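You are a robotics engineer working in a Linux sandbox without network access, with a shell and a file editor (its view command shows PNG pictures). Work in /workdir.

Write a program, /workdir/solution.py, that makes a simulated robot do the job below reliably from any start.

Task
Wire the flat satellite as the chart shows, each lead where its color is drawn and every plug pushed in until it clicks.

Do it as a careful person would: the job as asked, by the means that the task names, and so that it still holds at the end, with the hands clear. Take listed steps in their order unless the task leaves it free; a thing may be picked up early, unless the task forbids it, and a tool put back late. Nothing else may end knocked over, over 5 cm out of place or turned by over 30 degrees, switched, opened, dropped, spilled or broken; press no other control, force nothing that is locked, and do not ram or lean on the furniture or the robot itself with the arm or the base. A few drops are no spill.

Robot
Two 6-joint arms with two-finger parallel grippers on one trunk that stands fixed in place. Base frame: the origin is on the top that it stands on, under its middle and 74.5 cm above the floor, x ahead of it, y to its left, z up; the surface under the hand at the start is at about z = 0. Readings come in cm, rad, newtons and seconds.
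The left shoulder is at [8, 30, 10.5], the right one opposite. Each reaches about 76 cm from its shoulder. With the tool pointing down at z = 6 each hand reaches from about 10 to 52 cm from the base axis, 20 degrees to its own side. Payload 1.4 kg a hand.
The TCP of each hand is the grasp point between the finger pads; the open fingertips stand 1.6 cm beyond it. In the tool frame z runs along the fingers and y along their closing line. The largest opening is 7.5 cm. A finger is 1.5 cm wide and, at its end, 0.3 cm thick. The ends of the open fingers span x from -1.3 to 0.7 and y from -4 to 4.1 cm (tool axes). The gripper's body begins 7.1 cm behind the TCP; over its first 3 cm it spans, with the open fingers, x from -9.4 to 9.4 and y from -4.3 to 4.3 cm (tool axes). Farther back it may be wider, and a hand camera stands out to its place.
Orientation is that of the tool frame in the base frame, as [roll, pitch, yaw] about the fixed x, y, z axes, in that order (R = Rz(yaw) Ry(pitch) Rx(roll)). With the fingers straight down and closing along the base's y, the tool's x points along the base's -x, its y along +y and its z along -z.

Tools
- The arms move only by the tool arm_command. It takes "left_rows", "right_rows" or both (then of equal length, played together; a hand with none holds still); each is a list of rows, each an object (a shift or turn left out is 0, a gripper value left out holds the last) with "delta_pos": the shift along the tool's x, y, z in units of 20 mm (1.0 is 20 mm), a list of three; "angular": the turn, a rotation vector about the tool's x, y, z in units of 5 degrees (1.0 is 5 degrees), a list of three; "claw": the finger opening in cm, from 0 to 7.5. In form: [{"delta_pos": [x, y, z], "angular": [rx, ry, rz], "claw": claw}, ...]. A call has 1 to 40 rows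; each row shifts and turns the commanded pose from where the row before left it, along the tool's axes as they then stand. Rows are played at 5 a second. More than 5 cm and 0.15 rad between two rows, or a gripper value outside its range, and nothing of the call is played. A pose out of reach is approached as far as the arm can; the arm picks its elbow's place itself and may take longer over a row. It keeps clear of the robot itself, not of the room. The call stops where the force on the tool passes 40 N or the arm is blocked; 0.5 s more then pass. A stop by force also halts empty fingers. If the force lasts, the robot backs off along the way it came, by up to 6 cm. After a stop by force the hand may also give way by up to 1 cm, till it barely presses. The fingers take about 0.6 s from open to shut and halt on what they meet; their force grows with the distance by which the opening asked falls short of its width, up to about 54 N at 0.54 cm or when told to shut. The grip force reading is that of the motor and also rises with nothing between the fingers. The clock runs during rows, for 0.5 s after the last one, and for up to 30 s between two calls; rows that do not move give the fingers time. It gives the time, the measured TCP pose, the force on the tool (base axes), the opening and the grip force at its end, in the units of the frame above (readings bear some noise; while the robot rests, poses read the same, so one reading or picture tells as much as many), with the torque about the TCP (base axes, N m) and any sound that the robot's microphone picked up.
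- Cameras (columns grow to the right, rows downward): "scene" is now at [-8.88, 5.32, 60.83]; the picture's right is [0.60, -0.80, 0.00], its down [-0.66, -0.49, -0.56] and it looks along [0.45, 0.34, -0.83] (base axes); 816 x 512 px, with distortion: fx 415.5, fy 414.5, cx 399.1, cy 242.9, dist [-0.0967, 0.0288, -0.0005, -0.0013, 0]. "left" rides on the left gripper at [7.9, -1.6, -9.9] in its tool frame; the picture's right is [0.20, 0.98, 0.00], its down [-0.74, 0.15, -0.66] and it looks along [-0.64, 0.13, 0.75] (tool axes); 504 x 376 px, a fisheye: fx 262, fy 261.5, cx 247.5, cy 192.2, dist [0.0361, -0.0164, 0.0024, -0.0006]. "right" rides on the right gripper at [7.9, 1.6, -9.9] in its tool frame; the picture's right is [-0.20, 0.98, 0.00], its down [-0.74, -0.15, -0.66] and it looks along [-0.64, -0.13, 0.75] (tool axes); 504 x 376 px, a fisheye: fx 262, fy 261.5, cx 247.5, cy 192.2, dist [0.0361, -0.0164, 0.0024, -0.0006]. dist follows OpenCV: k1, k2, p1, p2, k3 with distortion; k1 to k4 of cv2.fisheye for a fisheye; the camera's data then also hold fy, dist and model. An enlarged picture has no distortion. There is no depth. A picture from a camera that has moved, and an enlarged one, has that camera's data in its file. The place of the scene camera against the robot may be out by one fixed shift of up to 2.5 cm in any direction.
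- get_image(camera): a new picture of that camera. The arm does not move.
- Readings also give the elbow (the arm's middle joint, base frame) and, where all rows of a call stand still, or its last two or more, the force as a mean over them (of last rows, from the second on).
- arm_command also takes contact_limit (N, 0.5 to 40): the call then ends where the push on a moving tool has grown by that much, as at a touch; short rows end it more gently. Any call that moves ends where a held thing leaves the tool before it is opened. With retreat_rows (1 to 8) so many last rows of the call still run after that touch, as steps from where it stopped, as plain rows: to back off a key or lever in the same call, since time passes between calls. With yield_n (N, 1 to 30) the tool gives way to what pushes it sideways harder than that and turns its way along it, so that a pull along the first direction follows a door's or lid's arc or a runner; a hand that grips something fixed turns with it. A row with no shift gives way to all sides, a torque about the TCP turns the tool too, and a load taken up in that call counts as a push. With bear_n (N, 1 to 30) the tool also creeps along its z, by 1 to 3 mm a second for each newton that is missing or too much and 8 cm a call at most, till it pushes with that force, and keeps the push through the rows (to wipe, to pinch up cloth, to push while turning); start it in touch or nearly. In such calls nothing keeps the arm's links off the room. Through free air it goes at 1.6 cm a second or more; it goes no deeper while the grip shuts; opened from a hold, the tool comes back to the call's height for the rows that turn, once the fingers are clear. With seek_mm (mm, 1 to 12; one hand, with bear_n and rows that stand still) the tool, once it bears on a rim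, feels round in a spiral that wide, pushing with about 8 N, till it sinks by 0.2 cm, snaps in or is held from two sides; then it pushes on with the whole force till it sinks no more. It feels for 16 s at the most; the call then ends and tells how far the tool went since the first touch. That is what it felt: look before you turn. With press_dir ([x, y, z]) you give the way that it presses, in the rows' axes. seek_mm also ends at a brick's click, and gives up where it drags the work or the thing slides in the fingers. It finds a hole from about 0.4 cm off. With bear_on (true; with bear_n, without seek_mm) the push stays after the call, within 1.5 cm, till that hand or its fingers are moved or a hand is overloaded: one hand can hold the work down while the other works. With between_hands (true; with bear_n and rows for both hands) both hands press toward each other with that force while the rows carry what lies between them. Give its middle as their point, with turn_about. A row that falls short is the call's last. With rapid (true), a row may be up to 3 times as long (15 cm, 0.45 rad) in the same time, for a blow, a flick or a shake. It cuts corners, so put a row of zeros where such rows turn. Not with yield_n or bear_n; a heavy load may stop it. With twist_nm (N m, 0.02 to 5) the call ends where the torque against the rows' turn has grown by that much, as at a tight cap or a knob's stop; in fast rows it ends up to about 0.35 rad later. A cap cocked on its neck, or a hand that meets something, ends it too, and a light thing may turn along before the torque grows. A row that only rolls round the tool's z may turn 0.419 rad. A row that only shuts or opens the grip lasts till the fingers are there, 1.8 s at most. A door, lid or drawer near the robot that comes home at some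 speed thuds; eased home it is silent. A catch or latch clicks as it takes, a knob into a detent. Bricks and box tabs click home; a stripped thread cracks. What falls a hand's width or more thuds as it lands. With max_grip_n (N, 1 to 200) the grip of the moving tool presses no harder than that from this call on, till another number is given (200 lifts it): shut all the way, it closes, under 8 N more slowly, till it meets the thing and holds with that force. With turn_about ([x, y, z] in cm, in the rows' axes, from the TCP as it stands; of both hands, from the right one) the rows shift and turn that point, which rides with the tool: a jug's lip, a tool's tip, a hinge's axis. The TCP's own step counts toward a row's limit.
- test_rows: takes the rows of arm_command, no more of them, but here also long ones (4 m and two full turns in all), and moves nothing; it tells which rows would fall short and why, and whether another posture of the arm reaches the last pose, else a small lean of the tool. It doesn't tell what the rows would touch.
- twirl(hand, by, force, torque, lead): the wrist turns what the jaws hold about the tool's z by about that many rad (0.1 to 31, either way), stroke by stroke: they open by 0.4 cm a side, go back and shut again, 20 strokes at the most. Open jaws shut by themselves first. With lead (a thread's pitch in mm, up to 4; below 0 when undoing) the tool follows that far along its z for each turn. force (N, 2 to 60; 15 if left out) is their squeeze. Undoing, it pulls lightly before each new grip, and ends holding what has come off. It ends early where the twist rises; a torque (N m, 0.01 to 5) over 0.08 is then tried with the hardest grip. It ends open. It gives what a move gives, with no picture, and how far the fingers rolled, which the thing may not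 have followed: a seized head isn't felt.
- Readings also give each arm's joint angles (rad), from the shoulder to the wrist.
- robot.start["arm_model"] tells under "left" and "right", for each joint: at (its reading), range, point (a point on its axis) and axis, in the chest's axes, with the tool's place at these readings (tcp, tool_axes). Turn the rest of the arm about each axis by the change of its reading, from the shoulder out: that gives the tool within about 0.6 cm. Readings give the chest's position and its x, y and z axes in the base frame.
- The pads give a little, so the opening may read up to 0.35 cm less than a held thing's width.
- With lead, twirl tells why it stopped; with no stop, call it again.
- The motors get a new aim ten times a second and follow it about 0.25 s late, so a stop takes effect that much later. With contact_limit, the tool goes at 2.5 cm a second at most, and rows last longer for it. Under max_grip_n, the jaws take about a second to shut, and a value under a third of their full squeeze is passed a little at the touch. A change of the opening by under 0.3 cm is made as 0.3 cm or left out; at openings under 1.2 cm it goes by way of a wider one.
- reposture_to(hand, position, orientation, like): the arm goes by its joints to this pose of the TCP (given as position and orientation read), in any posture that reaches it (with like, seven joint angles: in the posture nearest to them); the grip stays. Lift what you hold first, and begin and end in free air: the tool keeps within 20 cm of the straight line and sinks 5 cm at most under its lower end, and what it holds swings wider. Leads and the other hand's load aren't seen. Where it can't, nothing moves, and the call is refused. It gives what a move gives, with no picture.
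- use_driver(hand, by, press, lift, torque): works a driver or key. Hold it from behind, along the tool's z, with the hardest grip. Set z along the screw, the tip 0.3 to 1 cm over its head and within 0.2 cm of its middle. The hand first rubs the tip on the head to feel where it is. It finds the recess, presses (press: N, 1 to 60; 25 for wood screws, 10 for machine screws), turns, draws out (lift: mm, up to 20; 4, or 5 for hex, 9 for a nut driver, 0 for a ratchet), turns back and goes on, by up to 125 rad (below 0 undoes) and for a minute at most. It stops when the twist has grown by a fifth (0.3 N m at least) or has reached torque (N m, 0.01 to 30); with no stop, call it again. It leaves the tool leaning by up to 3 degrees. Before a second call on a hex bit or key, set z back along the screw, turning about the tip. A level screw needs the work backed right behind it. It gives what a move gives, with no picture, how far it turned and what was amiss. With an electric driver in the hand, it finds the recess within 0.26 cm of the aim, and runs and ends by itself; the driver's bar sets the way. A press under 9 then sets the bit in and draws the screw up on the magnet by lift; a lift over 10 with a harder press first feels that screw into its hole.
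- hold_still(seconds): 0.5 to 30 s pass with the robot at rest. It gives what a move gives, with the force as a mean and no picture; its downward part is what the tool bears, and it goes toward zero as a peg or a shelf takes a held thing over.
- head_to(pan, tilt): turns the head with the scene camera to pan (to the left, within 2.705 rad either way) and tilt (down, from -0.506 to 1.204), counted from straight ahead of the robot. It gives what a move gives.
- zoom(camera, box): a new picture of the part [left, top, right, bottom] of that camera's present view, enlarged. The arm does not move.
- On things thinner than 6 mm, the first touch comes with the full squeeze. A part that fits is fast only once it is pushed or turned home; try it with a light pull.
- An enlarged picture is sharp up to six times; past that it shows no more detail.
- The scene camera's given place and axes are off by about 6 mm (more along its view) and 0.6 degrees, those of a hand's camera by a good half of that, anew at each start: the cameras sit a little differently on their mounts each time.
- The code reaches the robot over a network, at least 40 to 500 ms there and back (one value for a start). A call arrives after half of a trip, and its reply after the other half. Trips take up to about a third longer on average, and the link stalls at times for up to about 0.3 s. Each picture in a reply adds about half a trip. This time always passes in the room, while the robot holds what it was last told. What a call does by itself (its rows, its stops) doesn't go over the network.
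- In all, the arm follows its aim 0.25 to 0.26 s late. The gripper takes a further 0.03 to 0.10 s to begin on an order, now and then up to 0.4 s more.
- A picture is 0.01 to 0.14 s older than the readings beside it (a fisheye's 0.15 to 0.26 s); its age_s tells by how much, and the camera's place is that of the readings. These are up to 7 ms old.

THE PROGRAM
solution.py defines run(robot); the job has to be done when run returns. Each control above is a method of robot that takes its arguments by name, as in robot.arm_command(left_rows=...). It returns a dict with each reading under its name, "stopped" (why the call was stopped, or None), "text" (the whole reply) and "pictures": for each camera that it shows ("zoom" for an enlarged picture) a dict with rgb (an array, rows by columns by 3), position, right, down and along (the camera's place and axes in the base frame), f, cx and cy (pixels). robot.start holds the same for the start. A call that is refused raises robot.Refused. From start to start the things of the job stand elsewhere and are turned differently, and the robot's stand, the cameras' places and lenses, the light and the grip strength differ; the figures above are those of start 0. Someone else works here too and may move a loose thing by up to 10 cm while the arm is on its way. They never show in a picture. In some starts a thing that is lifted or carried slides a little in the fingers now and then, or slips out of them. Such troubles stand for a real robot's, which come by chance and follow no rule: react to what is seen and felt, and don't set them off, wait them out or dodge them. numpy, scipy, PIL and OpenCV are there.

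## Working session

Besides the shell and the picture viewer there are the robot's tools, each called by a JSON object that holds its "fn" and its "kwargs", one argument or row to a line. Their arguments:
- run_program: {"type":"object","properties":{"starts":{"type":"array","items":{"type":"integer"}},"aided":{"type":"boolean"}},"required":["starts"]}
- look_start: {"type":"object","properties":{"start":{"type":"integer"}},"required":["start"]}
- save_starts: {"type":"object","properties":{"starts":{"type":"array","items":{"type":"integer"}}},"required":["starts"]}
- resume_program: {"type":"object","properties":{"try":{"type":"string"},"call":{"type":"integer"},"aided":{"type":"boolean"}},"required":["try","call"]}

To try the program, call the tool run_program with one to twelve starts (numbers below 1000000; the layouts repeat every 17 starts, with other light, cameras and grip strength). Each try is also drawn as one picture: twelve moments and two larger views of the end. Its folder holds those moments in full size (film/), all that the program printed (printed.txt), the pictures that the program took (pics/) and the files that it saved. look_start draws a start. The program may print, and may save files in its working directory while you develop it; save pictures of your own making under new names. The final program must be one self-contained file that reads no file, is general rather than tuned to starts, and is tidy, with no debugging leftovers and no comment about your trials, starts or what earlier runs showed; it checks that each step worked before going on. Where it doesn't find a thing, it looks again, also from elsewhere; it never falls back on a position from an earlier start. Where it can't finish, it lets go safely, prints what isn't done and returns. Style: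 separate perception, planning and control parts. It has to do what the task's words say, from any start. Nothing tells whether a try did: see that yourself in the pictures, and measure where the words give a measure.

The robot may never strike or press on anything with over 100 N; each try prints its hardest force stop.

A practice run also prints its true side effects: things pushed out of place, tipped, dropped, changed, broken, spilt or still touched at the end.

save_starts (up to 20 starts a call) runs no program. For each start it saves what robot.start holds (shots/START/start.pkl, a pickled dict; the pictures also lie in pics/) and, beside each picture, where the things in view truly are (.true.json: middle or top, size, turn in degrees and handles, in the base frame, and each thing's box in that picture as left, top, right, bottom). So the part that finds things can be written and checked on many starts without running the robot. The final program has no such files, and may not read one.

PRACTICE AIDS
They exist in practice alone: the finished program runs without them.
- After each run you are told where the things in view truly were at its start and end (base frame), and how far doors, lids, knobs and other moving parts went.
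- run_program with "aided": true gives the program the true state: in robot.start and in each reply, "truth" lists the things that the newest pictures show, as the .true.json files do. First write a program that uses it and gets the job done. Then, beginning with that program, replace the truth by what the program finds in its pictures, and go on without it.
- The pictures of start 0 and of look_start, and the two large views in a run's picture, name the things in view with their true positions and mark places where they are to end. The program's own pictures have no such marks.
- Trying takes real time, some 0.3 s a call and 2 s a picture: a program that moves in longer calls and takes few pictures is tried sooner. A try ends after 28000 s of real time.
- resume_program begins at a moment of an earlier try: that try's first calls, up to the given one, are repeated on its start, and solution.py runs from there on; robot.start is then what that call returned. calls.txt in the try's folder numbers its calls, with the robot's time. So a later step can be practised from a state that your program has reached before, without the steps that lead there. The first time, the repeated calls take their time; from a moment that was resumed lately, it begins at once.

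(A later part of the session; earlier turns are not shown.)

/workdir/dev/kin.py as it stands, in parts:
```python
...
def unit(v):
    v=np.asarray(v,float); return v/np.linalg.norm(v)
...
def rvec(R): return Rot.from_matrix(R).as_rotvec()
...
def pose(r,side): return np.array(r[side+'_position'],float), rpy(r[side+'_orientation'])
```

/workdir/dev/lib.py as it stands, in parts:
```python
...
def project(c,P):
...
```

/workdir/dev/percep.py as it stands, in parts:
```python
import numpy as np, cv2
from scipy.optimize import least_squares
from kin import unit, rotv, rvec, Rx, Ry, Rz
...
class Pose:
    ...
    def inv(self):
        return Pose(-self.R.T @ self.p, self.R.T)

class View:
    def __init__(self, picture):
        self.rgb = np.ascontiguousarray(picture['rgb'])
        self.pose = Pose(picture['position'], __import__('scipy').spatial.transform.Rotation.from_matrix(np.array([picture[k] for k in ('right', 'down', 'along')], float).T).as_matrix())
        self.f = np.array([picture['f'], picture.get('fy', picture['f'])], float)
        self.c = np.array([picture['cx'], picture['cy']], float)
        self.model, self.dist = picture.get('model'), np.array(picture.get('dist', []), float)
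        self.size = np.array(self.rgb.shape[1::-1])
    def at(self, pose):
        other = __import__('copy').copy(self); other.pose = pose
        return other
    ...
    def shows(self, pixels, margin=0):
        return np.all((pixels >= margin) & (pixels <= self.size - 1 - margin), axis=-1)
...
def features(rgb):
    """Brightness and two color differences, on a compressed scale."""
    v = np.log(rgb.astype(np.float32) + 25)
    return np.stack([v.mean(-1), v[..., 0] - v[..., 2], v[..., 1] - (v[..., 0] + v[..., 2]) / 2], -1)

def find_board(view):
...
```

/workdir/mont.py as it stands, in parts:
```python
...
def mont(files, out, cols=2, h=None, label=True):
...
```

View /workdir/v/a.png

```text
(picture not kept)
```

```bash
cd /workdir/dev; cat > t6.py <<'E'
import pickle,json,numpy as np,percep as pc
from kin import *
np.set_printoptions(precision=1,suppress=True,linewidth=200)
for s in range(17):
    S=pickle.load(open(f'/workdir/shots/{s}/start.pkl','rb')); sc,B=pc.find_board(pc.View(S['pictures']['scene']))
    T=json.load(open(f'/workdir/shots/{s}/pics/000_scene.true.json'))
    T=T if isinstance(T,list) else T.get('things',T)
    o=[]
    for col in('red','orange','yellow','blue','green'):
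        o.append(col[0]+':'+' '.join('(%d,%d|%d)'%(t['centre'][0],t['centre'][1],(t['yaw']+90+180)%360-180) for t in T if t['name']==col+' plug'))
    print(s,B.p[:2],round(np.degrees(rvec(B.R)[2])),' '.join(o))
E
python t6.py; ls /workdir/runs/010_start8/film
```

```text
0 [26.  19.3] -2 r:(13,46|16) (14,42|15) o:(17,55|-25) (16,51|-29) y:(6,59|35) (9,56|35) b:(24,-12|7) (24,-17|7) g:(14,-6|11) (15,-10|11)
1 [35.7 20. ] 0 r:(14,34|21) (16,30|21) o:(35,54|-20) (34,50|-20) y:(27,69|-9) (26,65|-9) b:(37,-14|29) (39,-18|29) g:(23,-2|-35) (20,-6|-35)
2 [33.3 19.3] 0 r:(16,35|26) (18,31|26) o:(20,49|-33) (18,45|-33) y:(39,71|39) (42,68|39) b:(16,-10|-23) (15,-14|-23) g:(21,6|-19) (19,2|-19)
3 [34.7 18.3] 2 r:(25,46|-25) (24,42|-25) o:(35,54|-2) (35,50|-2) y:(27,66|27) (29,62|27) b:(19,-11|34) (22,-15|34) g:(36,-6|0) (36,-10|1)
4 [20.  19.3] -2 r:(21,49|26) (23,44|28) o:(11,47|17) (12,43|17) y:(7,68|-5) (7,64|-5) b:(3,-9|12) (4,-13|12) g:(15,-4|-5) (14,-8|-5)
5 [33.7 19. ] 0 r:(17,37|-40) (14,34|-40) o:(34,54|12) (35,50|12) y:(26,68|36) (29,65|36) b:(36,-14|-7) (35,-18|-7) g:(27,-4|-30) (25,-7|-30)
6 [25.7 20. ] 0 r:(19,47|-16) (18,43|-16) o:(8,48|29) (10,45|29) y:(29,70|31) (31,66|31) b:(11,-12|-10) (10,-16|-10) g:(21,-3|37) (24,-6|37)
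7 [23.7 20.3] 0 r:(24,47|18) (25,43|17) o:(10,52|-15) (9,48|-15) y:(5,62|20) (7,59|20) b:(11,-4|4) (11,-8|4) g:(7,8|10) (7,4|10)
8 [35.3 18.3] 0 r:(28,47|-9) (27,43|-9) o:(41,59|-31) (39,55|-31) y:(21,61|-6) (21,57|-6) b:(39,-12|6) (40,-16|6) g:(17,0|-4) (17,-4|-4)
9 [24. 21.] 0 r:(22,48|16) (23,44|17) o:(13,51|5) (14,47|5) y:(13,59|11) (14,55|11) b:(23,-17|-21) (21,-21|-21) g:(9,0|35) (11,-3|35)
10 [34.7 19. ] 0 r: o:(15,55|7) (16,51|7) y:(31,71|-10) (30,67|-10) b:(40,-14|-28) (38,-18|-28) g:(24,0|-28) (22,-4|-28)
11 [29.3 18. ] 0 r:(17,40|-26) (15,36|-26) o:(37,58|-28) (35,54|-28) y:(24,64|-22) (23,60|-22) b:(12,-10|-27) (10,-13|-27) g:(18,-4|27) (20,-8|27)
12 [25.3 19. ] 0 r:(30,48|-7) (30,43|-7) o:(13,58|-5) (12,54|-5) y:(23,67|16) (24,63|16) b:(12,-4|-23) (10,-8|-24) g:(19,-4|-10) (19,-8|-9)
13 [28.7 20.3] 0 r:(14,47|25) o:(18,56|-16) (16,52|-12) y:(34,67|-7) (33,63|-7) b:(36,-5|-6) (35,-10|-6) g:(15,-4|7) (16,-8|7)
14 [24.7 20.7] 0 r:(26,47|4) (26,43|4) o:(13,43|-23) (12,39|-23) y:(8,52|9) (9,48|9) b:(24,-18|-20) (23,-22|-20) g:(11,5|-28) (9,1|-28)
15 [32.3 20. ] -2 r:(21,39|-3) (20,35|-3) o:(36,55|-39) (33,52|-39) y:(31,62|-8) b:(16,-9|-18) (15,-12|-18) g:(22,1|-17) (20,-2|-17)
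16 [30.7 20.3] 0 r:(18,45|34) (21,42|34) o:(19,55|36) (21,51|36) y:(28,71|17) (29,67|17) b:(10,-8|22) (12,-12|22) g:(14,5|-30) (12,2|-30)
00_58s.png
01_58s.png
02_63s.png
03_63s.png
04_63s.png
05_68s.png
06_68s.png
07_90s.png
08_90s.png
09_90s.png
10_91s.png
11_91s.png
```

View /workdir/runs/010_start8/film.png

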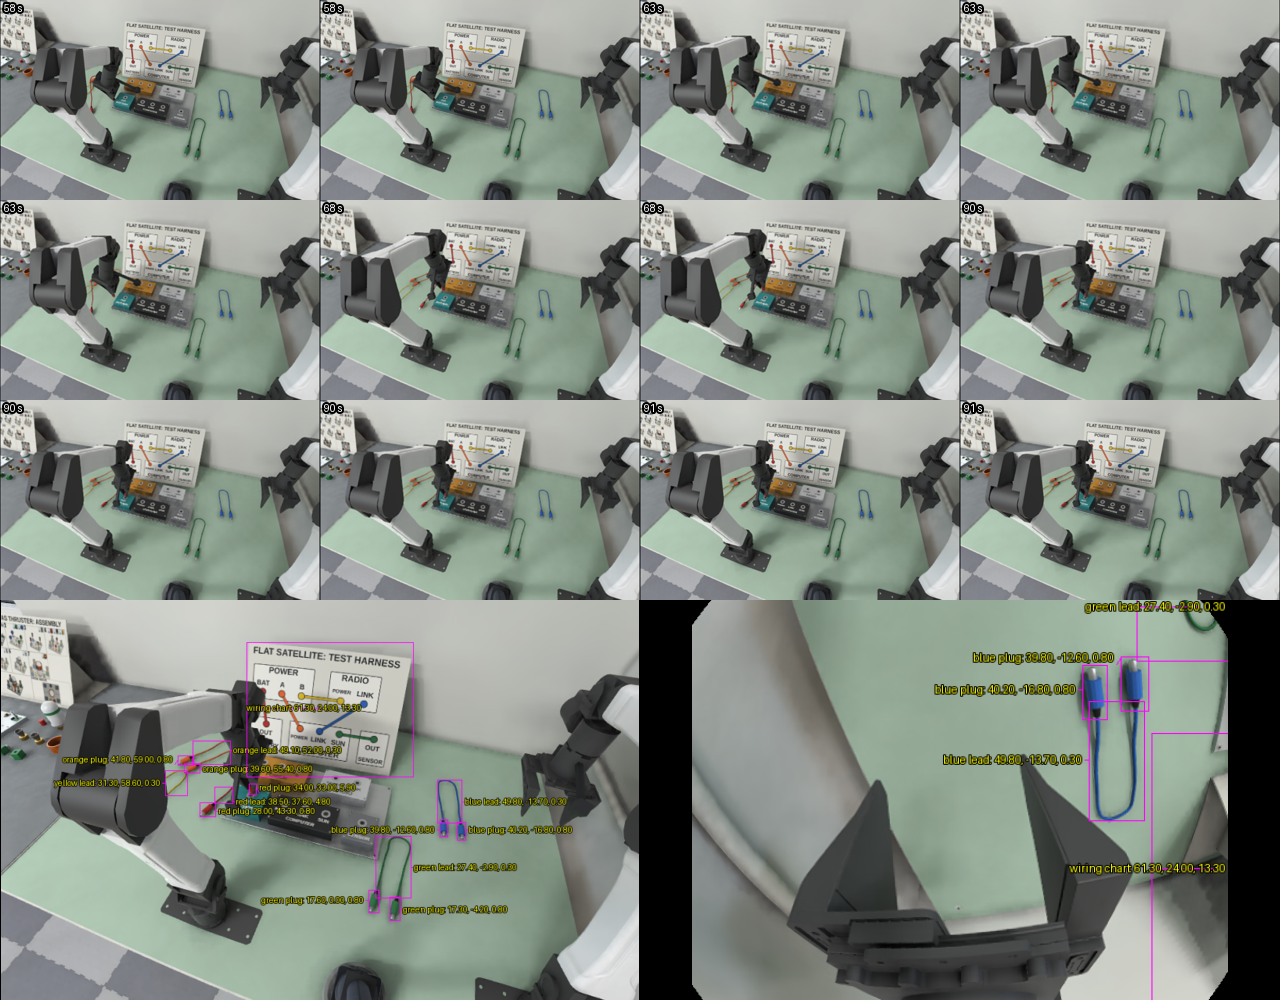

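```bash
cd /workdir/dev; cat > t7.py <<'E'
import pickle,json,numpy as np,percep as pc,cv2,sys
from kin import *
np.set_printoptions(precision=1,suppress=True,linewidth=200)
tiles=[]
for s in range(17):
    S=pickle.load(open(f'/workdir/shots/{s}/start.pkl','rb'))
    for cam in('scene','right','left'):
        v=pc.View(S['pictures'][cam])
        T=json.load(open(f'/workdir/shots/{s}/pics/000_{cam}.true.json'))
        T=T if isinstance(T,list) else T.get('things',T)
        hsv=cv2.cvtColor(v.rgb.astype(np.float32)/255,cv2.COLOR_RGB2HSV); o=[]
        for col in('red','orange','yellow','green','blue'):
            px=[]
            for t in T:
                if t['name']==col+' plug':
                    l,tp,r,b=[int(x) for x in t['box']]; p=hsv[max(tp,0):b,max(l,0):r].reshape(-1,3)
                    if len(p)>20: px.append(p[p[:,1]>=np.percentile(p[:,1],75)])
            if px:
                p=np.concatenate(px); p[:,0]=(p[:,0]+60)%360-60; m=np.median(p,0); o.append('%s %3d %.2f %.2f'%(col[0],*m))
        if o: print(s,cam[:2],' | '.join(o))
    tiles.append(S['pictures']['scene']['rgb'][...,::-1])
sys.path.insert(0,'/workdir'); from mont import mont
mont(tiles[:16],'/workdir/v/a.png',4,250)
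E
python t7.py
```

```text
0 sc r   6 0.65 0.44 | o  16 0.79 0.52 | y  41 0.74 0.50 | g 123 0.43 0.33 | b 216 0.63 0.46Traceback (most recent call last):
  File "/workdir/dev/t7.py", line 16, in <module>
    l,tp,r,b=[int(x) for x in t['box']]; p=hsv[max(tp,0):b,max(l,0):r].reshape(-1,3)
                              ~^^^^^^^
KeyError: 'box'
```

View /workdir/v/a.png

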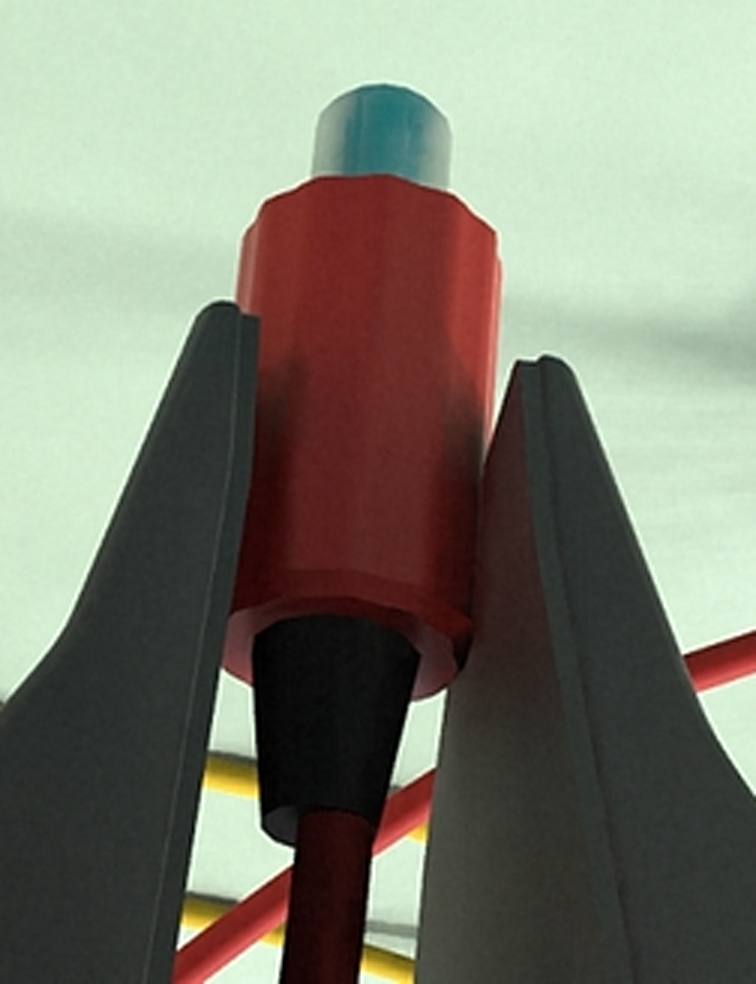

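```bash
cd /workdir/dev; sed -i "s/if t\['name'\]==col+' plug':/if t['name']==col+' plug' and 'box' in t:/" t7.py; python t7.py
```

```text
0 sc r   6 0.65 0.44 | o  16 0.79 0.52 | y  41 0.74 0.50 | g 123 0.43 0.33 | b 216 0.63 0.46
0 ri b  96 0.18 0.45
1 sc r   2 0.70 0.36 | o  16 0.75 0.43 | y  47 0.75 0.44 | g 136 0.53 0.32 | b 217 0.70 0.50
1 ri b 217 0.69 0.35
1 le r 127 0.13 0.48 | y  46 0.76 0.43
2 sc r   0 0.66 0.41 | o  16 0.72 0.56 | y  47 0.57 0.51 | g 141 0.52 0.33 | b 217 0.72 0.58
2 le r 143 0.13 0.60 | o  16 0.75 0.63 | y  46 0.60 0.67
3 sc r   3 0.77 0.42 | o  15 0.80 0.42 | g 125 0.48 0.27 | b 218 0.64 0.41
3 ri g 126 0.45 0.22
3 le r   2 0.75 0.46 | y  42 0.78 0.61
4 sc r   2 0.72 0.30 | o  16 0.77 0.41 | y  46 0.77 0.39 | g 137 0.54 0.25 | b 217 0.73 0.38
4 le r   1 0.70 0.53 | o  16 0.73 0.71 | y  47 0.67 0.49
5 sc r   4 0.71 0.38 | o  16 0.78 0.40 | y  45 0.75 0.44 | g 132 0.51 0.28 | b 216 0.71 0.37
5 ri g  38 0.22 0.25 | b 216 0.64 0.36
5 le r   3 0.76 0.39 | y  45 0.64 0.59
6 sc r   0 0.64 0.38 | o  15 0.72 0.46 | y  43 0.66 0.44 | g 137 0.48 0.31 | b 218 0.70 0.48
6 le r  96 0.13 0.60
7 sc o  17 0.81 0.35 | y  43 0.78 0.38 | g 123 0.48 0.17 | b 216 0.62 0.34
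7 le r   7 0.76 0.28
8 sc r   1 0.66 0.51 | o  17 0.71 0.57 | g 141 0.55 0.47 | b 216 0.73 0.69
8 ri b 217 0.69 0.68
8 le r   2 0.73 0.62 | o  17 0.74 0.58 | y  47 0.78 0.87
9 sc o  16 0.78 0.56 | y  42 0.79 0.55 | g 128 0.42 0.33 | b 216 0.66 0.46
9 ri b  86 0.18 0.56
9 le r   7 0.76 0.29
10 sc o  15 0.70 0.57 | y  45 0.71 0.54 | g 137 0.51 0.33 | b 217 0.69 0.49
10 ri b 217 0.70 0.47
11 sc r   2 0.68 0.32 | o  17 0.74 0.42 | g 139 0.51 0.31 | b 216 0.72 0.48
11 le r   2 0.69 0.48 | o  16 0.79 0.41 | y  47 0.77 0.47
12 sc o  17 0.75 0.42 | y  45 0.72 0.40 | g 131 0.52 0.29 | b 215 0.70 0.44
12 le r   3 0.55 0.38
13 sc r   2 0.71 0.36 | o  16 0.76 0.45 | y  44 0.79 0.47 | g 131 0.52 0.27 | b 216 0.69 0.39
13 ri b 213 0.59 0.28
13 le y  93 0.18 0.49 | b  33 0.76 0.60
14 sc r   2 0.74 0.46 | y  44 0.78 0.53 | g 131 0.50 0.36 | b 217 0.70 0.51
14 ri b  74 0.17 0.69
14 le r   1 0.72 0.56 | o  16 0.75 0.64 | y  88 0.14 0.53
15 sc r   1 0.68 0.42 | o  17 0.73 0.58 | y  48 0.76 0.55 | g 139 0.54 0.39 | b 217 0.73 0.59
15 le r  -1 0.61 0.57 | o  18 0.70 0.56 | y  55 0.70 0.58
16 sc r  -3 0.42 0.51 | o  15 0.74 0.38 | y  45 0.71 0.35 | g 136 0.54 0.25 | b 218 0.71 0.42
16 le r 120 0.11 0.68 | o   7 1.00 0.01
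```

```bash
cd /workdir/dev; cat > t8.py <<'E'
import pickle,json,numpy as np,percep as pc,cv2,sys
from kin import *
np.set_printoptions(precision=2,suppress=True,linewidth=200)
tiles=[]
for s in range(17):
    S=pickle.load(open(f'/workdir/shots/{s}/start.pkl','rb'))
    for cam in('left','right'):
        v=pc.View(S['pictures'][cam]); T=pc.Pose(*pose(S,cam)); v=v.at(T.inv()@v.pose)
        if s<6: print(s,cam,v.pose.p,v.pose.R[:,2],v.f,v.c,S[cam+'_width'])
        if s<6:
          for sg in(-1,1):
            u=v.project([0,sg*3.75,1.6]); x0,y0=int(u[0])-30,int(u[1])-20
            im=cv2.resize(v.rgb[y0:y0+60,x0:x0+60,::-1],None,fx=4,fy=4,interpolation=cv2.INTER_CUBIC)
            P=v.project([[.6,sg*3.75,-1],[.6,sg*3.75,1.6],[-.7,sg*3.75,1.6],[-3.3,sg*3.75,-1]])
            cv2.polylines(im,[np.int32((P-[x0,y0]+.5)*4)],False,(255,0,255),1); tiles.append(im)
sys.path.insert(0,'/workdir'); from mont import mont
mont(tiles,'/workdir/v/a.png',4,None)
E
python t8.py
```

```text
0 left [ 7.85 -1.67 -9.81] [-0.64  0.13  0.75] [262.  261.5] [247.5 192.2] 7.5
0 right [ 7.87  1.65 -9.9 ] [-0.64 -0.13  0.76] [262.  261.5] [247.5 192.2] 7.5
1 left [ 7.84 -1.61 -9.84] [-0.64  0.13  0.75] [262.  261.5] [247.5 192.2] 7.5
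1 right [ 7.87  1.66 -9.92] [-0.64 -0.13  0.75] [262.  261.5] [247.5 192.2] 7.5
2 left [ 7.92 -1.68 -9.84] [-0.64  0.13  0.75] [262.  261.5] [247.5 192.2] 7.5
2 right [ 7.92  1.61 -9.9 ] [-0.64 -0.13  0.75] [262.  261.5] [247.5 192.2] 7.5
3 left [ 7.87 -1.69 -9.81] [-0.64  0.13  0.75] [262.  261.5] [247.5 192.2] 7.5
3 right [ 7.9   1.6  -9.89] [-0.64 -0.13  0.75] [262.  261.5] [247.5 192.2] 7.5
4 left [ 7.84 -1.6  -9.87] [-0.64  0.13  0.75] [262.  261.5] [247.5 192.2] 7.5
4 right [ 7.89  1.65 -9.94] [-0.64 -0.13  0.75] [262.  261.5] [247.5 192.2] 7.5
5 left [ 7.94 -1.7  -9.82] [-0.64  0.13  0.75] [262.  261.5] [247.5 192.2] 7.5
5 right [ 7.94  1.63 -9.88] [-0.64 -0.13  0.75] [262.  261.5] [247.5 192.2] 7.5
```

View /workdir/v/a.png

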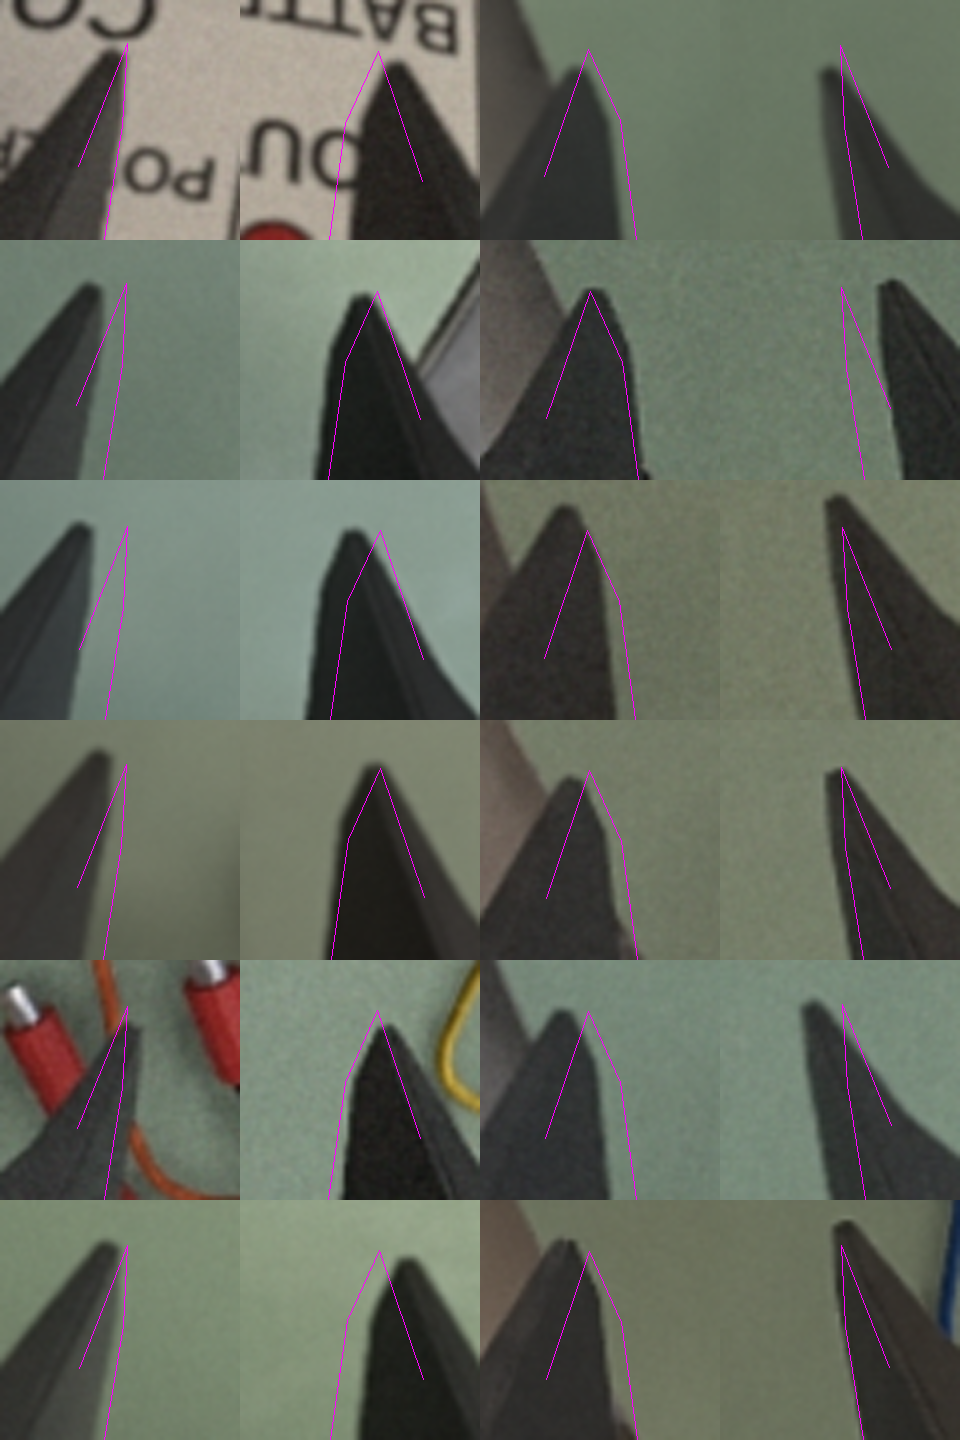

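```bash
cd /workdir/dev; python - <<'E'
s=open('percep.py').read()
s=s.replace("import numpy as np, cv2\n","import copy\nimport numpy as np, cv2\nfrom scipy.spatial.transform import Rotation\n")
s=s.replace("__import__('scipy').spatial.transform.Rotation","Rotation").replace("__import__('copy').copy","copy.copy")
open('percep.py','w').write(s)
E
cat > plugs.py <<'E'
import numpy as np, cv2
from scipy.optimize import least_squares
from kin import unit, rotv, rvec, Rx, Ry, Rz
from percep import Pose, View, features

HUES = {'red': (-14, 10.5, 0.45), 'orange': (11, 25, 0.45), 'yellow': (38, 60, 0.45), 'green': (112, 160, 0.33), 'blue': (203, 235, 0.42)}
# Plug frame: origin in the middle of the colored body, z toward the pin.
BODY_R, BODY_END, PIN_R, PIN_END = 0.75, 1.3, 0.4, 2.5
RELIEF_R, RELIEF_END = (0.45, 0.3), -2.3
# One finger near its end, in the tool frame; y counts outward from its pad.
FINGER = np.array([[0.6, 0, 1.6], [-0.7, 0, 1.6], [-3.3, 0, -1], [0.6, 0, -1],
                   [0.6, 0.3, 1.6], [-0.7, 0.3, 1.6], [-3.3, 0.8, -1], [0.6, 0.8, -1]])

def ramp(value, low, high):
    return np.clip((value - low) / (high - low), 0, 1)

def color_match(rgb, color):
    hue, sat, val = np.moveaxis(cv2.cvtColor(rgb.astype(np.float32) / 255, cv2.COLOR_RGB2HSV), -1, 0)
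    low, high, least = HUES[color]
    off = np.abs((hue - (low + high) / 2 + 180) % 360 - 180) - (high - low) / 2
    return (ramp(-off, -2, 2) * ramp(sat, least - 0.1, least + 0.05) * ramp(val, 0.03, 0.07)).astype(np.float32)

def sample(image, uv):
    uv = np.asarray(uv, np.float32)
    flat = uv.reshape(-1, uv.shape[-2], 2)
    out = np.concatenate([cv2.remap(image, flat[i:i + 30000], None, cv2.INTER_LINEAR, borderMode=cv2.BORDER_REPLICATE) for i in range(0, len(flat), 30000)])
    return out.reshape(uv.shape[:-1] + image.shape[2:])

class Outline:
    """Points on a thing's outline in its own frame, each with the way along the outline, the way out, and its part."""
    def __init__(self, pieces):
        rows = [np.broadcast_arrays(*piece[:3], np.full(3, piece[3])) for piece in pieces]
        self.points, self.along, self.out, part = (np.concatenate(column) for column in zip(*rows))
        self.part = part[:, 0]
    def seen(self, view):
        """Pixels and outward unit normals, for a view placed in the thing's frame."""
        uv = view.project(self.points)
        along = view.project(self.points + 0.01 * self.along) - uv
        normal = along[:, ::-1] * [1, -1] / (np.linalg.norm(along, axis=1, keepdims=True) + 1e-9)
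        return uv, normal * np.sign(((view.project(self.points + 0.01 * self.out) - uv) * normal).sum(1, keepdims=True))

def find_edges(tones, likeness, uv, normal, part, reach):
    """How far along each normal the part ends, in pixels, and how clearly."""
    steps = np.arange(-reach - 2.5, reach + 2.6, 0.5)
    at = uv[:, None] + steps[:, None] * normal[:, None]
    tone, like = sample(tones, at), sample(likeness, at)[np.arange(len(uv)), :, part]
    slope = np.linalg.norm(tone[:, 5:-3] - tone[:, 3:-5], axis=-1)
    score = np.sqrt(slope) * like[:, :-8] * (1 - 0.7 * like[:, 8:]) * np.exp(-0.5 * (steps[4:-4] / reach) ** 2)
    rows, k = np.arange(len(uv)), score.argmax(1).clip(2, slope.shape[1] - 3)
    k = (k + np.array([slope[rows, k + d] for d in (-1, 0, 1)]).argmax(0) - 1)
    a, b, c = (slope[rows, k + d] for d in (-1, 0, 1))
    offset = steps[4:-4][k] + 0.5 * np.clip(0.5 * (a - c) / np.minimum(a - 2 * b + c, -1e-6), -1, 1)
    return offset, ramp(score.max(1), 0.03, 0.2)

def fit_outline(view, outline_for, place, spread, likeness, reaches, usable=None):
    """Pose place(x) whose outline lies on the picture's edges, x held to 0 within spread; also the share of each part's outline found."""
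    tones = cv2.GaussianBlur(features(view.rgb), (0, 0), 0.8)
    x = np.zeros(len(spread))
    def from_thing(x):
        return view.at(place(x).inv() @ view.pose)
    for reach in reaches:
        seen = from_thing(x)
        outline = outline_for(seen.pose.p)
        scale = view.f[0] / np.linalg.norm(seen.pose.p)
        uv, normal = outline.seen(seen)
        offset, weight = find_edges(tones, likeness, uv, normal, outline.part, max(2.0, round(reach * scale)))
        free = view.shows(uv, 3) & (usable(uv) if usable else True)
        def misses(x):
            return ((from_thing(x).project(outline.points) - uv) * normal).sum(1) - offset
        noise = 0.5 + 0.015 * scale
        x = least_squares(lambda x: np.r_[misses(x) * weight * free / noise, x / spread], x, x_scale=spread, f_scale=max(1, 0.25 * reach * scale / noise),
                          loss=lambda z: robust(z, len(spread))).x
    found = (np.abs(misses(x)) < 1.5 * noise) * weight
    fit_outline.last = (from_thing(x).project(outline.points), uv + offset[:, None] * normal, weight * free, outline.part)
    return place(x), [found[free & (outline.part == k)].sum() / max(5, (free & (outline.part == k)).sum()) for k in range(likeness.shape[2])]

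def robust(z, plain):
    """Cauchy loss and its derivatives, but plain squares for the last few terms."""
    rho = np.array([np.log1p(z), 1 / (1 + z), -1 / (1 + z) ** 2])
    rho[:, -plain:] = z[-plain:], np.ones(plain), np.zeros(plain)
    return rho

def plug_outline(eye):
    far = np.hypot(eye[0], eye[1])
    u, z = np.array([eye[0], eye[1], 0]) / far, np.array([0, 0, 1.0])
    v, pieces = np.cross(z, u), []
    def radial(angle):
        return np.multiply.outer(np.cos(angle), u) + np.multiply.outer(np.sin(angle), v)
    def sides(z0, z1, r0, r1, count, part):
        t = np.linspace(0, 1, count)[:, None]
        for sign in (-1, 1):
            way = radial(sign * np.arccos(min(r0 / far, 1)))
            pieces.append(((z0 + t * (z1 - z0)) * z + (r0 + t * (r1 - r0)) * way, z, way, part))
    def arc(height, radius, degrees, end, part):
        angle = np.radians(degrees)
        pieces.append((height * z + radius * radial(angle), radial(angle + np.pi / 2), end * z, part))
    near = np.linspace(-65, 65, 13)
    sides(-1.1, 1.2, BODY_R, BODY_R, 14, 0)
    hidden = BODY_R * abs(eye[2]) / far * 0.8
    sides(BODY_END + 0.1 + min(hidden, 0.8) * (eye[2] < 0), PIN_END - 0.1, PIN_R, PIN_R, 4, 1)
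    sides(-BODY_END - 0.2 - min(hidden, 0.6) * (eye[2] > 0), RELIEF_END + 0.1, RELIEF_R[0] - 0.03, RELIEF_R[1] + 0.015, 4, 2)
    arc(PIN_END, PIN_R, near[1::2] + 180 * (eye[2] > PIN_END), 1, 1)
    for end, root in ((1, PIN_R), (-1, RELIEF_R[0])):
        arc(end * BODY_END, root if end * eye[2] > BODY_END else BODY_R, near, end, 0)
    return Outline(pieces)

def darkness(rgb):
    value = rgb.max(-1).astype(np.float32)
    return ramp(value / np.percentile(value, 80), 0.65, 0.35)

def plug_likeness(rgb, color):
    rgb = cv2.GaussianBlur(rgb, (0, 0), 0.8)
    match = color_match(rgb, color)
    return np.stack([match, 0.6 * (1 - 0.7 * match), darkness(rgb) * (1 - match)], -1).astype(np.float32)

def finger_corners(opening, side):
    return (FINGER + [0, opening / 2, 0]) * [1, side, 1]

def finger_outline(eye, opening):
    pieces = []
    for side in (-1, 1):
        corners = finger_corners(opening, side)
        flat = (corners - eye)[:, :2] / (corners - eye)[:, 2:]
        hull = corners[cv2.convexHull(flat.astype(np.float32) * 1000, returnPoints=False)[:, 0]]
        for a, b in zip(hull, np.roll(hull, 1, 0)):
            if max(a[2], b[2]) > 1:
                points = np.linspace(a, b, 12)[1:-1]
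                pieces.append((points[points[:, 2] > -0.5], unit(b - a), unit((a + b) / 2 - corners.mean(0)), 0))
    return Outline(pieces)

def find_fingers(view, opening):
    """Shift of the fingers from their nominal place, for a hand camera's view placed in the tool frame; also the share of their outline found."""
    outline = finger_outline(view.pose.p, opening)
    normal = outline.seen(view)[1]
    light = cv2.GaussianBlur(features(view.rgb)[..., 0], (0, 0), 1.0)
    grid = np.stack(np.meshgrid(*[np.arange(-0.9, 0.91, 0.1)] * 3), -1).reshape(-1, 3)
    uv = view.project(outline.points + grid[:, None])
    step = np.clip(sample(light, uv + 1.5 * normal) - sample(light, uv - 1.5 * normal), -0.3, 0.3)
    first = grid[step.mean(1).argmax()]
    dark = darkness(cv2.GaussianBlur(view.rgb, (0, 0), 0.8))
    pose, found = fit_outline(view, lambda eye: finger_outline(eye, opening), lambda x: Pose(first + x, np.eye(3)), np.full(3, 0.3), np.dstack([0.3 + 0.7 * dark] * 2), (0.15, 0.1))
    return pose.p, found[0]

def draw(view, zoom=3, pad=25):
    uv, hit, w, part = fit_outline.last
    lo = np.maximum(uv.min(0) - pad, 0).astype(int); hi = (uv.max(0) + pad).astype(int)
    im = cv2.resize(view.rgb[lo[1]:hi[1], lo[0]:hi[0], ::-1], None, fx=zoom, fy=zoom, interpolation=cv2.INTER_CUBIC)
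    for a, b, k in zip(uv, hit, w):
        cv2.circle(im, tuple(np.int32((a - lo + .5) * zoom)), 1, (255, 0, 255), -1)
        if k > .2: cv2.circle(im, tuple(np.int32((b - lo + .5) * zoom)), 1, (0, 255, 0), -1)
    return im
E
cat > t9.py <<'E'
import pickle,json,numpy as np,percep as pc,cv2,sys,time,plugs as pl
from kin import *
np.set_printoptions(precision=2,suppress=True,linewidth=200)
tiles=[];A=[]
for s in range(17):
    S=pickle.load(open(f'/workdir/shots/{s}/start.pkl','rb'))
    for cam in('left','right'):
        v=pc.View(S['pictures'][cam]); T=pc.Pose(*pose(S,cam)); v=v.at(T.inv()@v.pose)
        t=time.time(); d,f=pl.find_fingers(v,S[cam+'_width']); print(s,cam,d,round(f,2),round(time.time()-t,2)); A.append(d)
        if s<3: tiles.append(pl.draw(v,4,10))
A=np.array(A); print(A[::2].mean(0),A[1::2].mean(0),A.std(0))
sys.path.insert(0,'/workdir'); from mont import mont
mont(tiles,'/workdir/v/a.png',2,None)
E
python t9.py
```

```text
0 left [ 0.07  0.05 -0.37] 0.87 0.11
0 right [-0.43 -0.27  0.16] 0.76 0.08
1 left [-0.1  -0.3  -0.05] 0.87 0.08
1 right [ 0.27  0.39 -0.45] 0.88 0.07
2 left [-0.11 -0.47  0.01] 0.86 0.07
2 right [ 0.29 -0.15  0.25] 0.86 0.07
3 left [ 0.04 -0.21 -0.02] 0.75 0.08
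3 right [-0.11 -0.2   0.05] 0.92 0.08
4 left [-0.34  0.2   0.1 ] 0.82 0.07
4 right [-0.21 -0.47  0.46] 0.87 0.07
5 left [ 0.34  0.02 -0.64] 0.82 0.07
5 right [ 0.33 -0.11 -0.1 ] 0.83 0.07
6 left [-0.13  0.05  0.41] 0.77 0.07
6 right [ 0.11 -0.08 -0.21] 0.87 0.07
7 left [ 0.12 -0.11 -0.12] 0.81 0.08
7 right [-0.5   0.1   0.26] 0.87 0.07
8 left [-0.4   0.06 -0.15] 0.86 0.07
8 right [-0.39 -0.42  0.49] 0.89 0.07
9 left [ 0.12 -0.08  0.58] 0.89 0.07
9 right [ 0.22 -0.26 -0.04] 0.89 0.07
10 left [-0.03 -0.14  0.25] 0.85 0.07
10 right [ 0.03 -0.06  0.17] 0.84 0.07
11 left [-0.15 -0.05  0.13] 0.86 0.07
11 right [ 0.12 -0.4  -0.19] 0.82 0.07
12 left [-0.39 -0.27  0.32] 0.81 0.07
12 right [ 0.09 -0.09 -0.2 ] 0.83 0.07
13 left [ 0.11 -0.13 -0.42] 0.78 0.07
13 right [-0.   -0.14 -0.11] 0.89 0.07
14 left [-0.32  0.14  0.19] 0.86 0.09
14 right [ 0.72 -0.01 -0.71] 0.89 0.08
15 left [-0.23  0.22  0.14] 0.79 0.07
15 right [-0.03  0.19 -0.17] 0.81 0.07
16 left [ 0.16 -0.27  0.09] 0.82 0.07
16 right [-0.01  0.04 -0.05] 0.89 0.07
[-0.07 -0.08  0.03] [ 0.03 -0.11 -0.02] [0.26 0.2  0.3 ]
```

View /workdir/v/a.png

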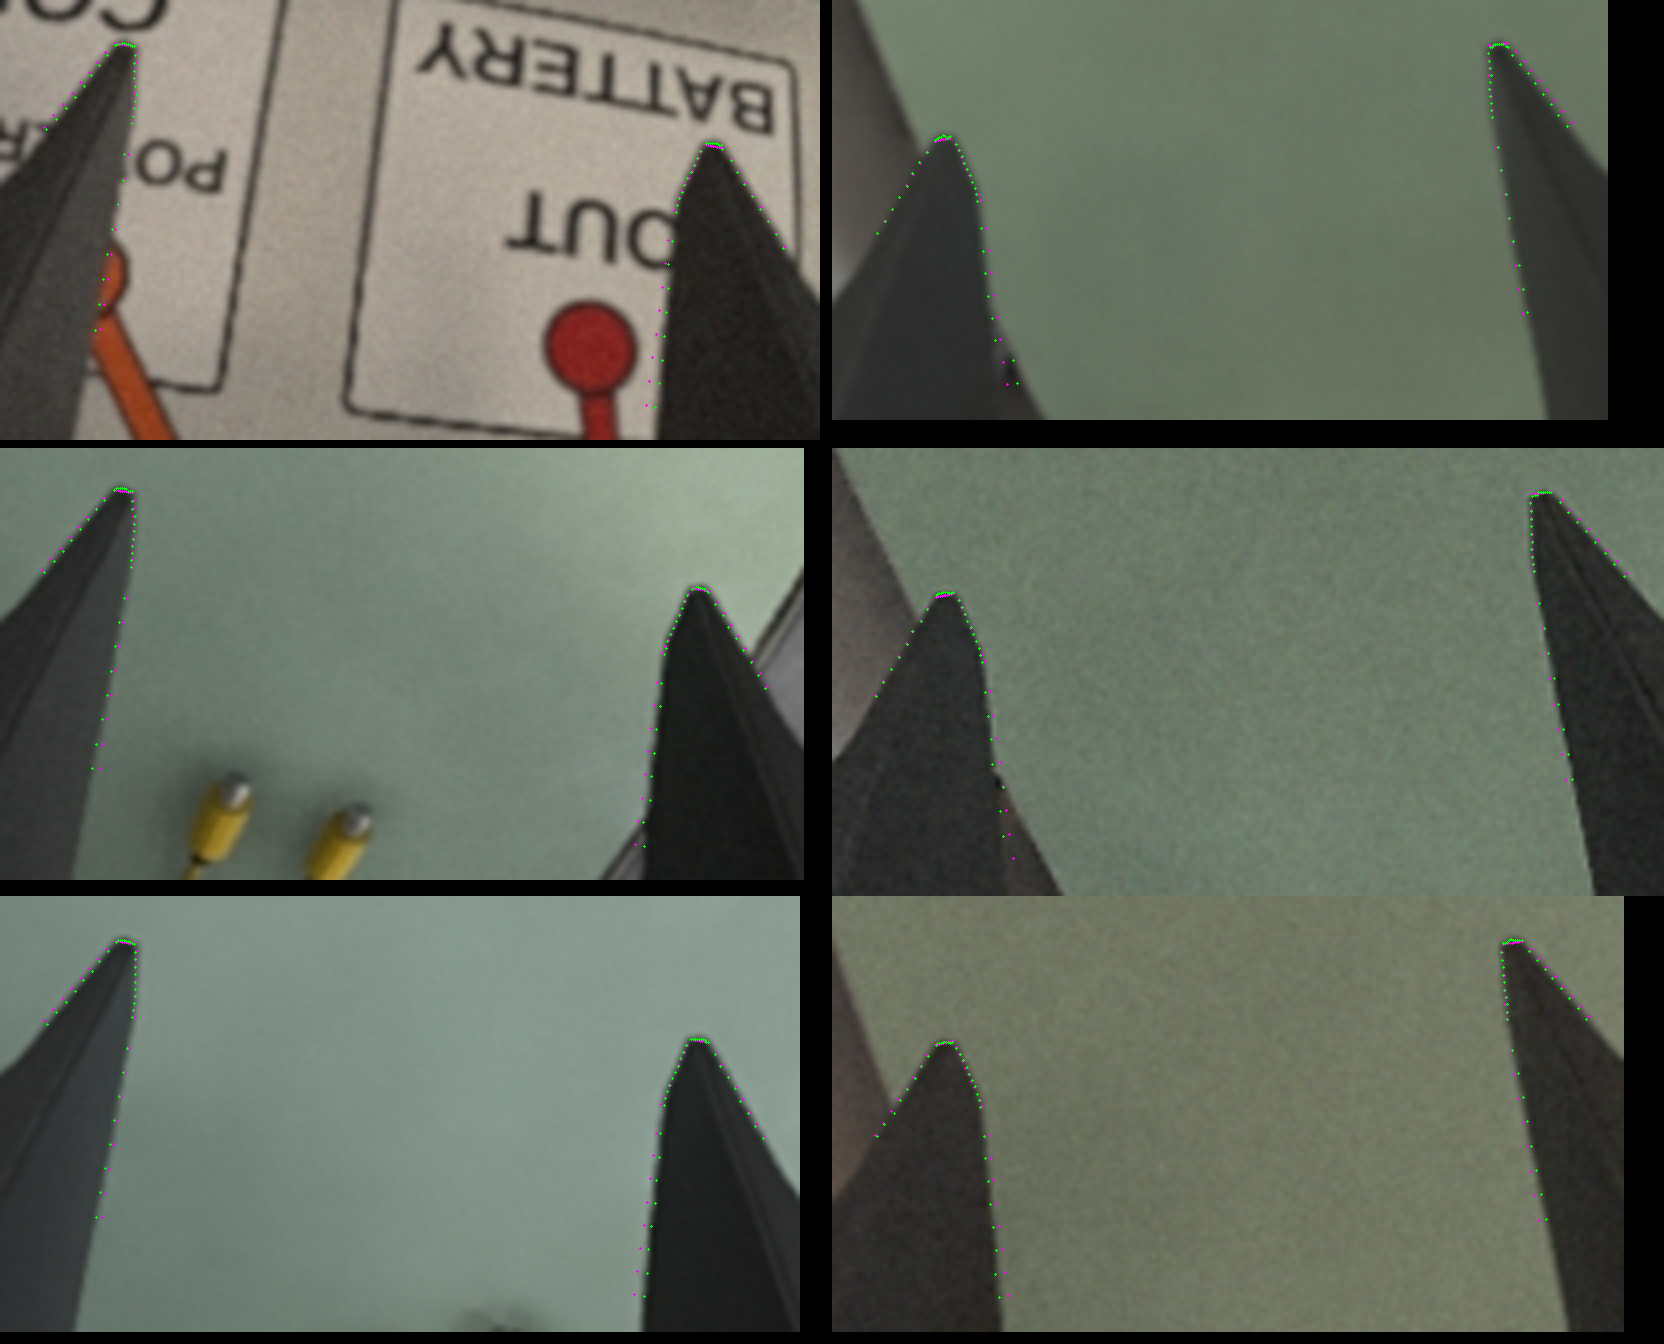

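```bash
cd /workdir/dev; cat > t10.py <<'E'
import pickle,json,numpy as np,percep as pc,cv2,sys,time,plugs as pl
from kin import *
from scipy.optimize import least_squares
np.set_printoptions(precision=2,suppress=True,linewidth=200)
D=[]
def setF(a):
    x0,x1,x2,x3,t0,t1,t2=a
    pl.FINGER=np.array([[x0,0,1.6],[x1,0,1.6],[x2,0,-1],[x3,0,-1],[x0,t0,1.6],[x1,t0,1.6],[x2,t1,-1],[x3,t2,-1]])
V=[]
for s in range(17):
    S=pickle.load(open(f'/workdir/shots/{s}/start.pkl','rb'))
    for cam in('left','right'):
        v=pc.View(S['pictures'][cam]); T=pc.Pose(*pose(S,cam)); V.append(v.at(T.inv()@v.pose))
V=V[4:24]
def cost(a):
    setF(a); c=0;A=[]
    for v in V:
        d,f=pl.find_fingers(v,7.5); uv,hit,w,_=pl.fit_outline.last; c+=np.minimum(np.linalg.norm(uv-hit,axis=1),1.5).mean(); A.append(d)
    return c/len(V),np.mean(A,0)
a=np.array([.6,-.7,-3.3,.6,.3,.8,.8]); best=cost(a); print(best)
for st in(.2,.1):
    for i in(1,2,4,6):
        for sg in(-1,1):
            while 1:
                b=a.copy(); b[i]+=sg*st*(.3 if i in(4,6) else 1); c=cost(b)
                if c[0]<best[0]-.003: a,best=b,c; print(a,best)
                else: break
E
python t10.py
```

```text
(np.float64(0.5391385496767357), array([-0.03, -0.14,  0.09]))
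[ 0.6 -0.5 -3.3  0.6  0.3  0.8  0.8] (np.float64(0.46174242348892636), array([-0.04, -0.14,  0.1 ]))
[ 0.6 -0.3 -3.3  0.6  0.3  0.8  0.8] (np.float64(0.41057995769146266), array([-0.05, -0.14,  0.11]))
[ 0.6 -0.3 -3.1  0.6  0.3  0.8  0.8] (np.float64(0.37564537916807356), array([-0.05, -0.14,  0.12]))
[ 0.6 -0.3 -2.9  0.6  0.3  0.8  0.8] (np.float64(0.34535044308133384), array([-0.06, -0.14,  0.13]))
[ 0.6 -0.3 -2.7  0.6  0.3  0.8  0.8] (np.float64(0.3363514564602526), array([-0.07, -0.14,  0.14]))
[ 0.6  -0.3  -2.7   0.6   0.24  0.8   0.8 ] (np.float64(0.32077969201043344), array([-0.04, -0.14,  0.13]))
[ 0.6  -0.4  -2.7   0.6   0.24  0.8   0.8 ] (np.float64(0.29239637355207193), array([-0.04, -0.14,  0.12]))
[ 0.6  -0.5  -2.7   0.6   0.24  0.8   0.8 ] (np.float64(0.2799521174940408), array([-0.03, -0.14,  0.1 ]))
[ 0.6  -0.5  -2.7   0.6   0.24  0.8   0.77] (np.float64(0.26749778525011264), array([-0.02, -0.14,  0.1 ]))
[ 0.6  -0.5  -2.7   0.6   0.24  0.8   0.74] (np.float64(0.2593206360124876), array([-0.01, -0.14,  0.09]))
```

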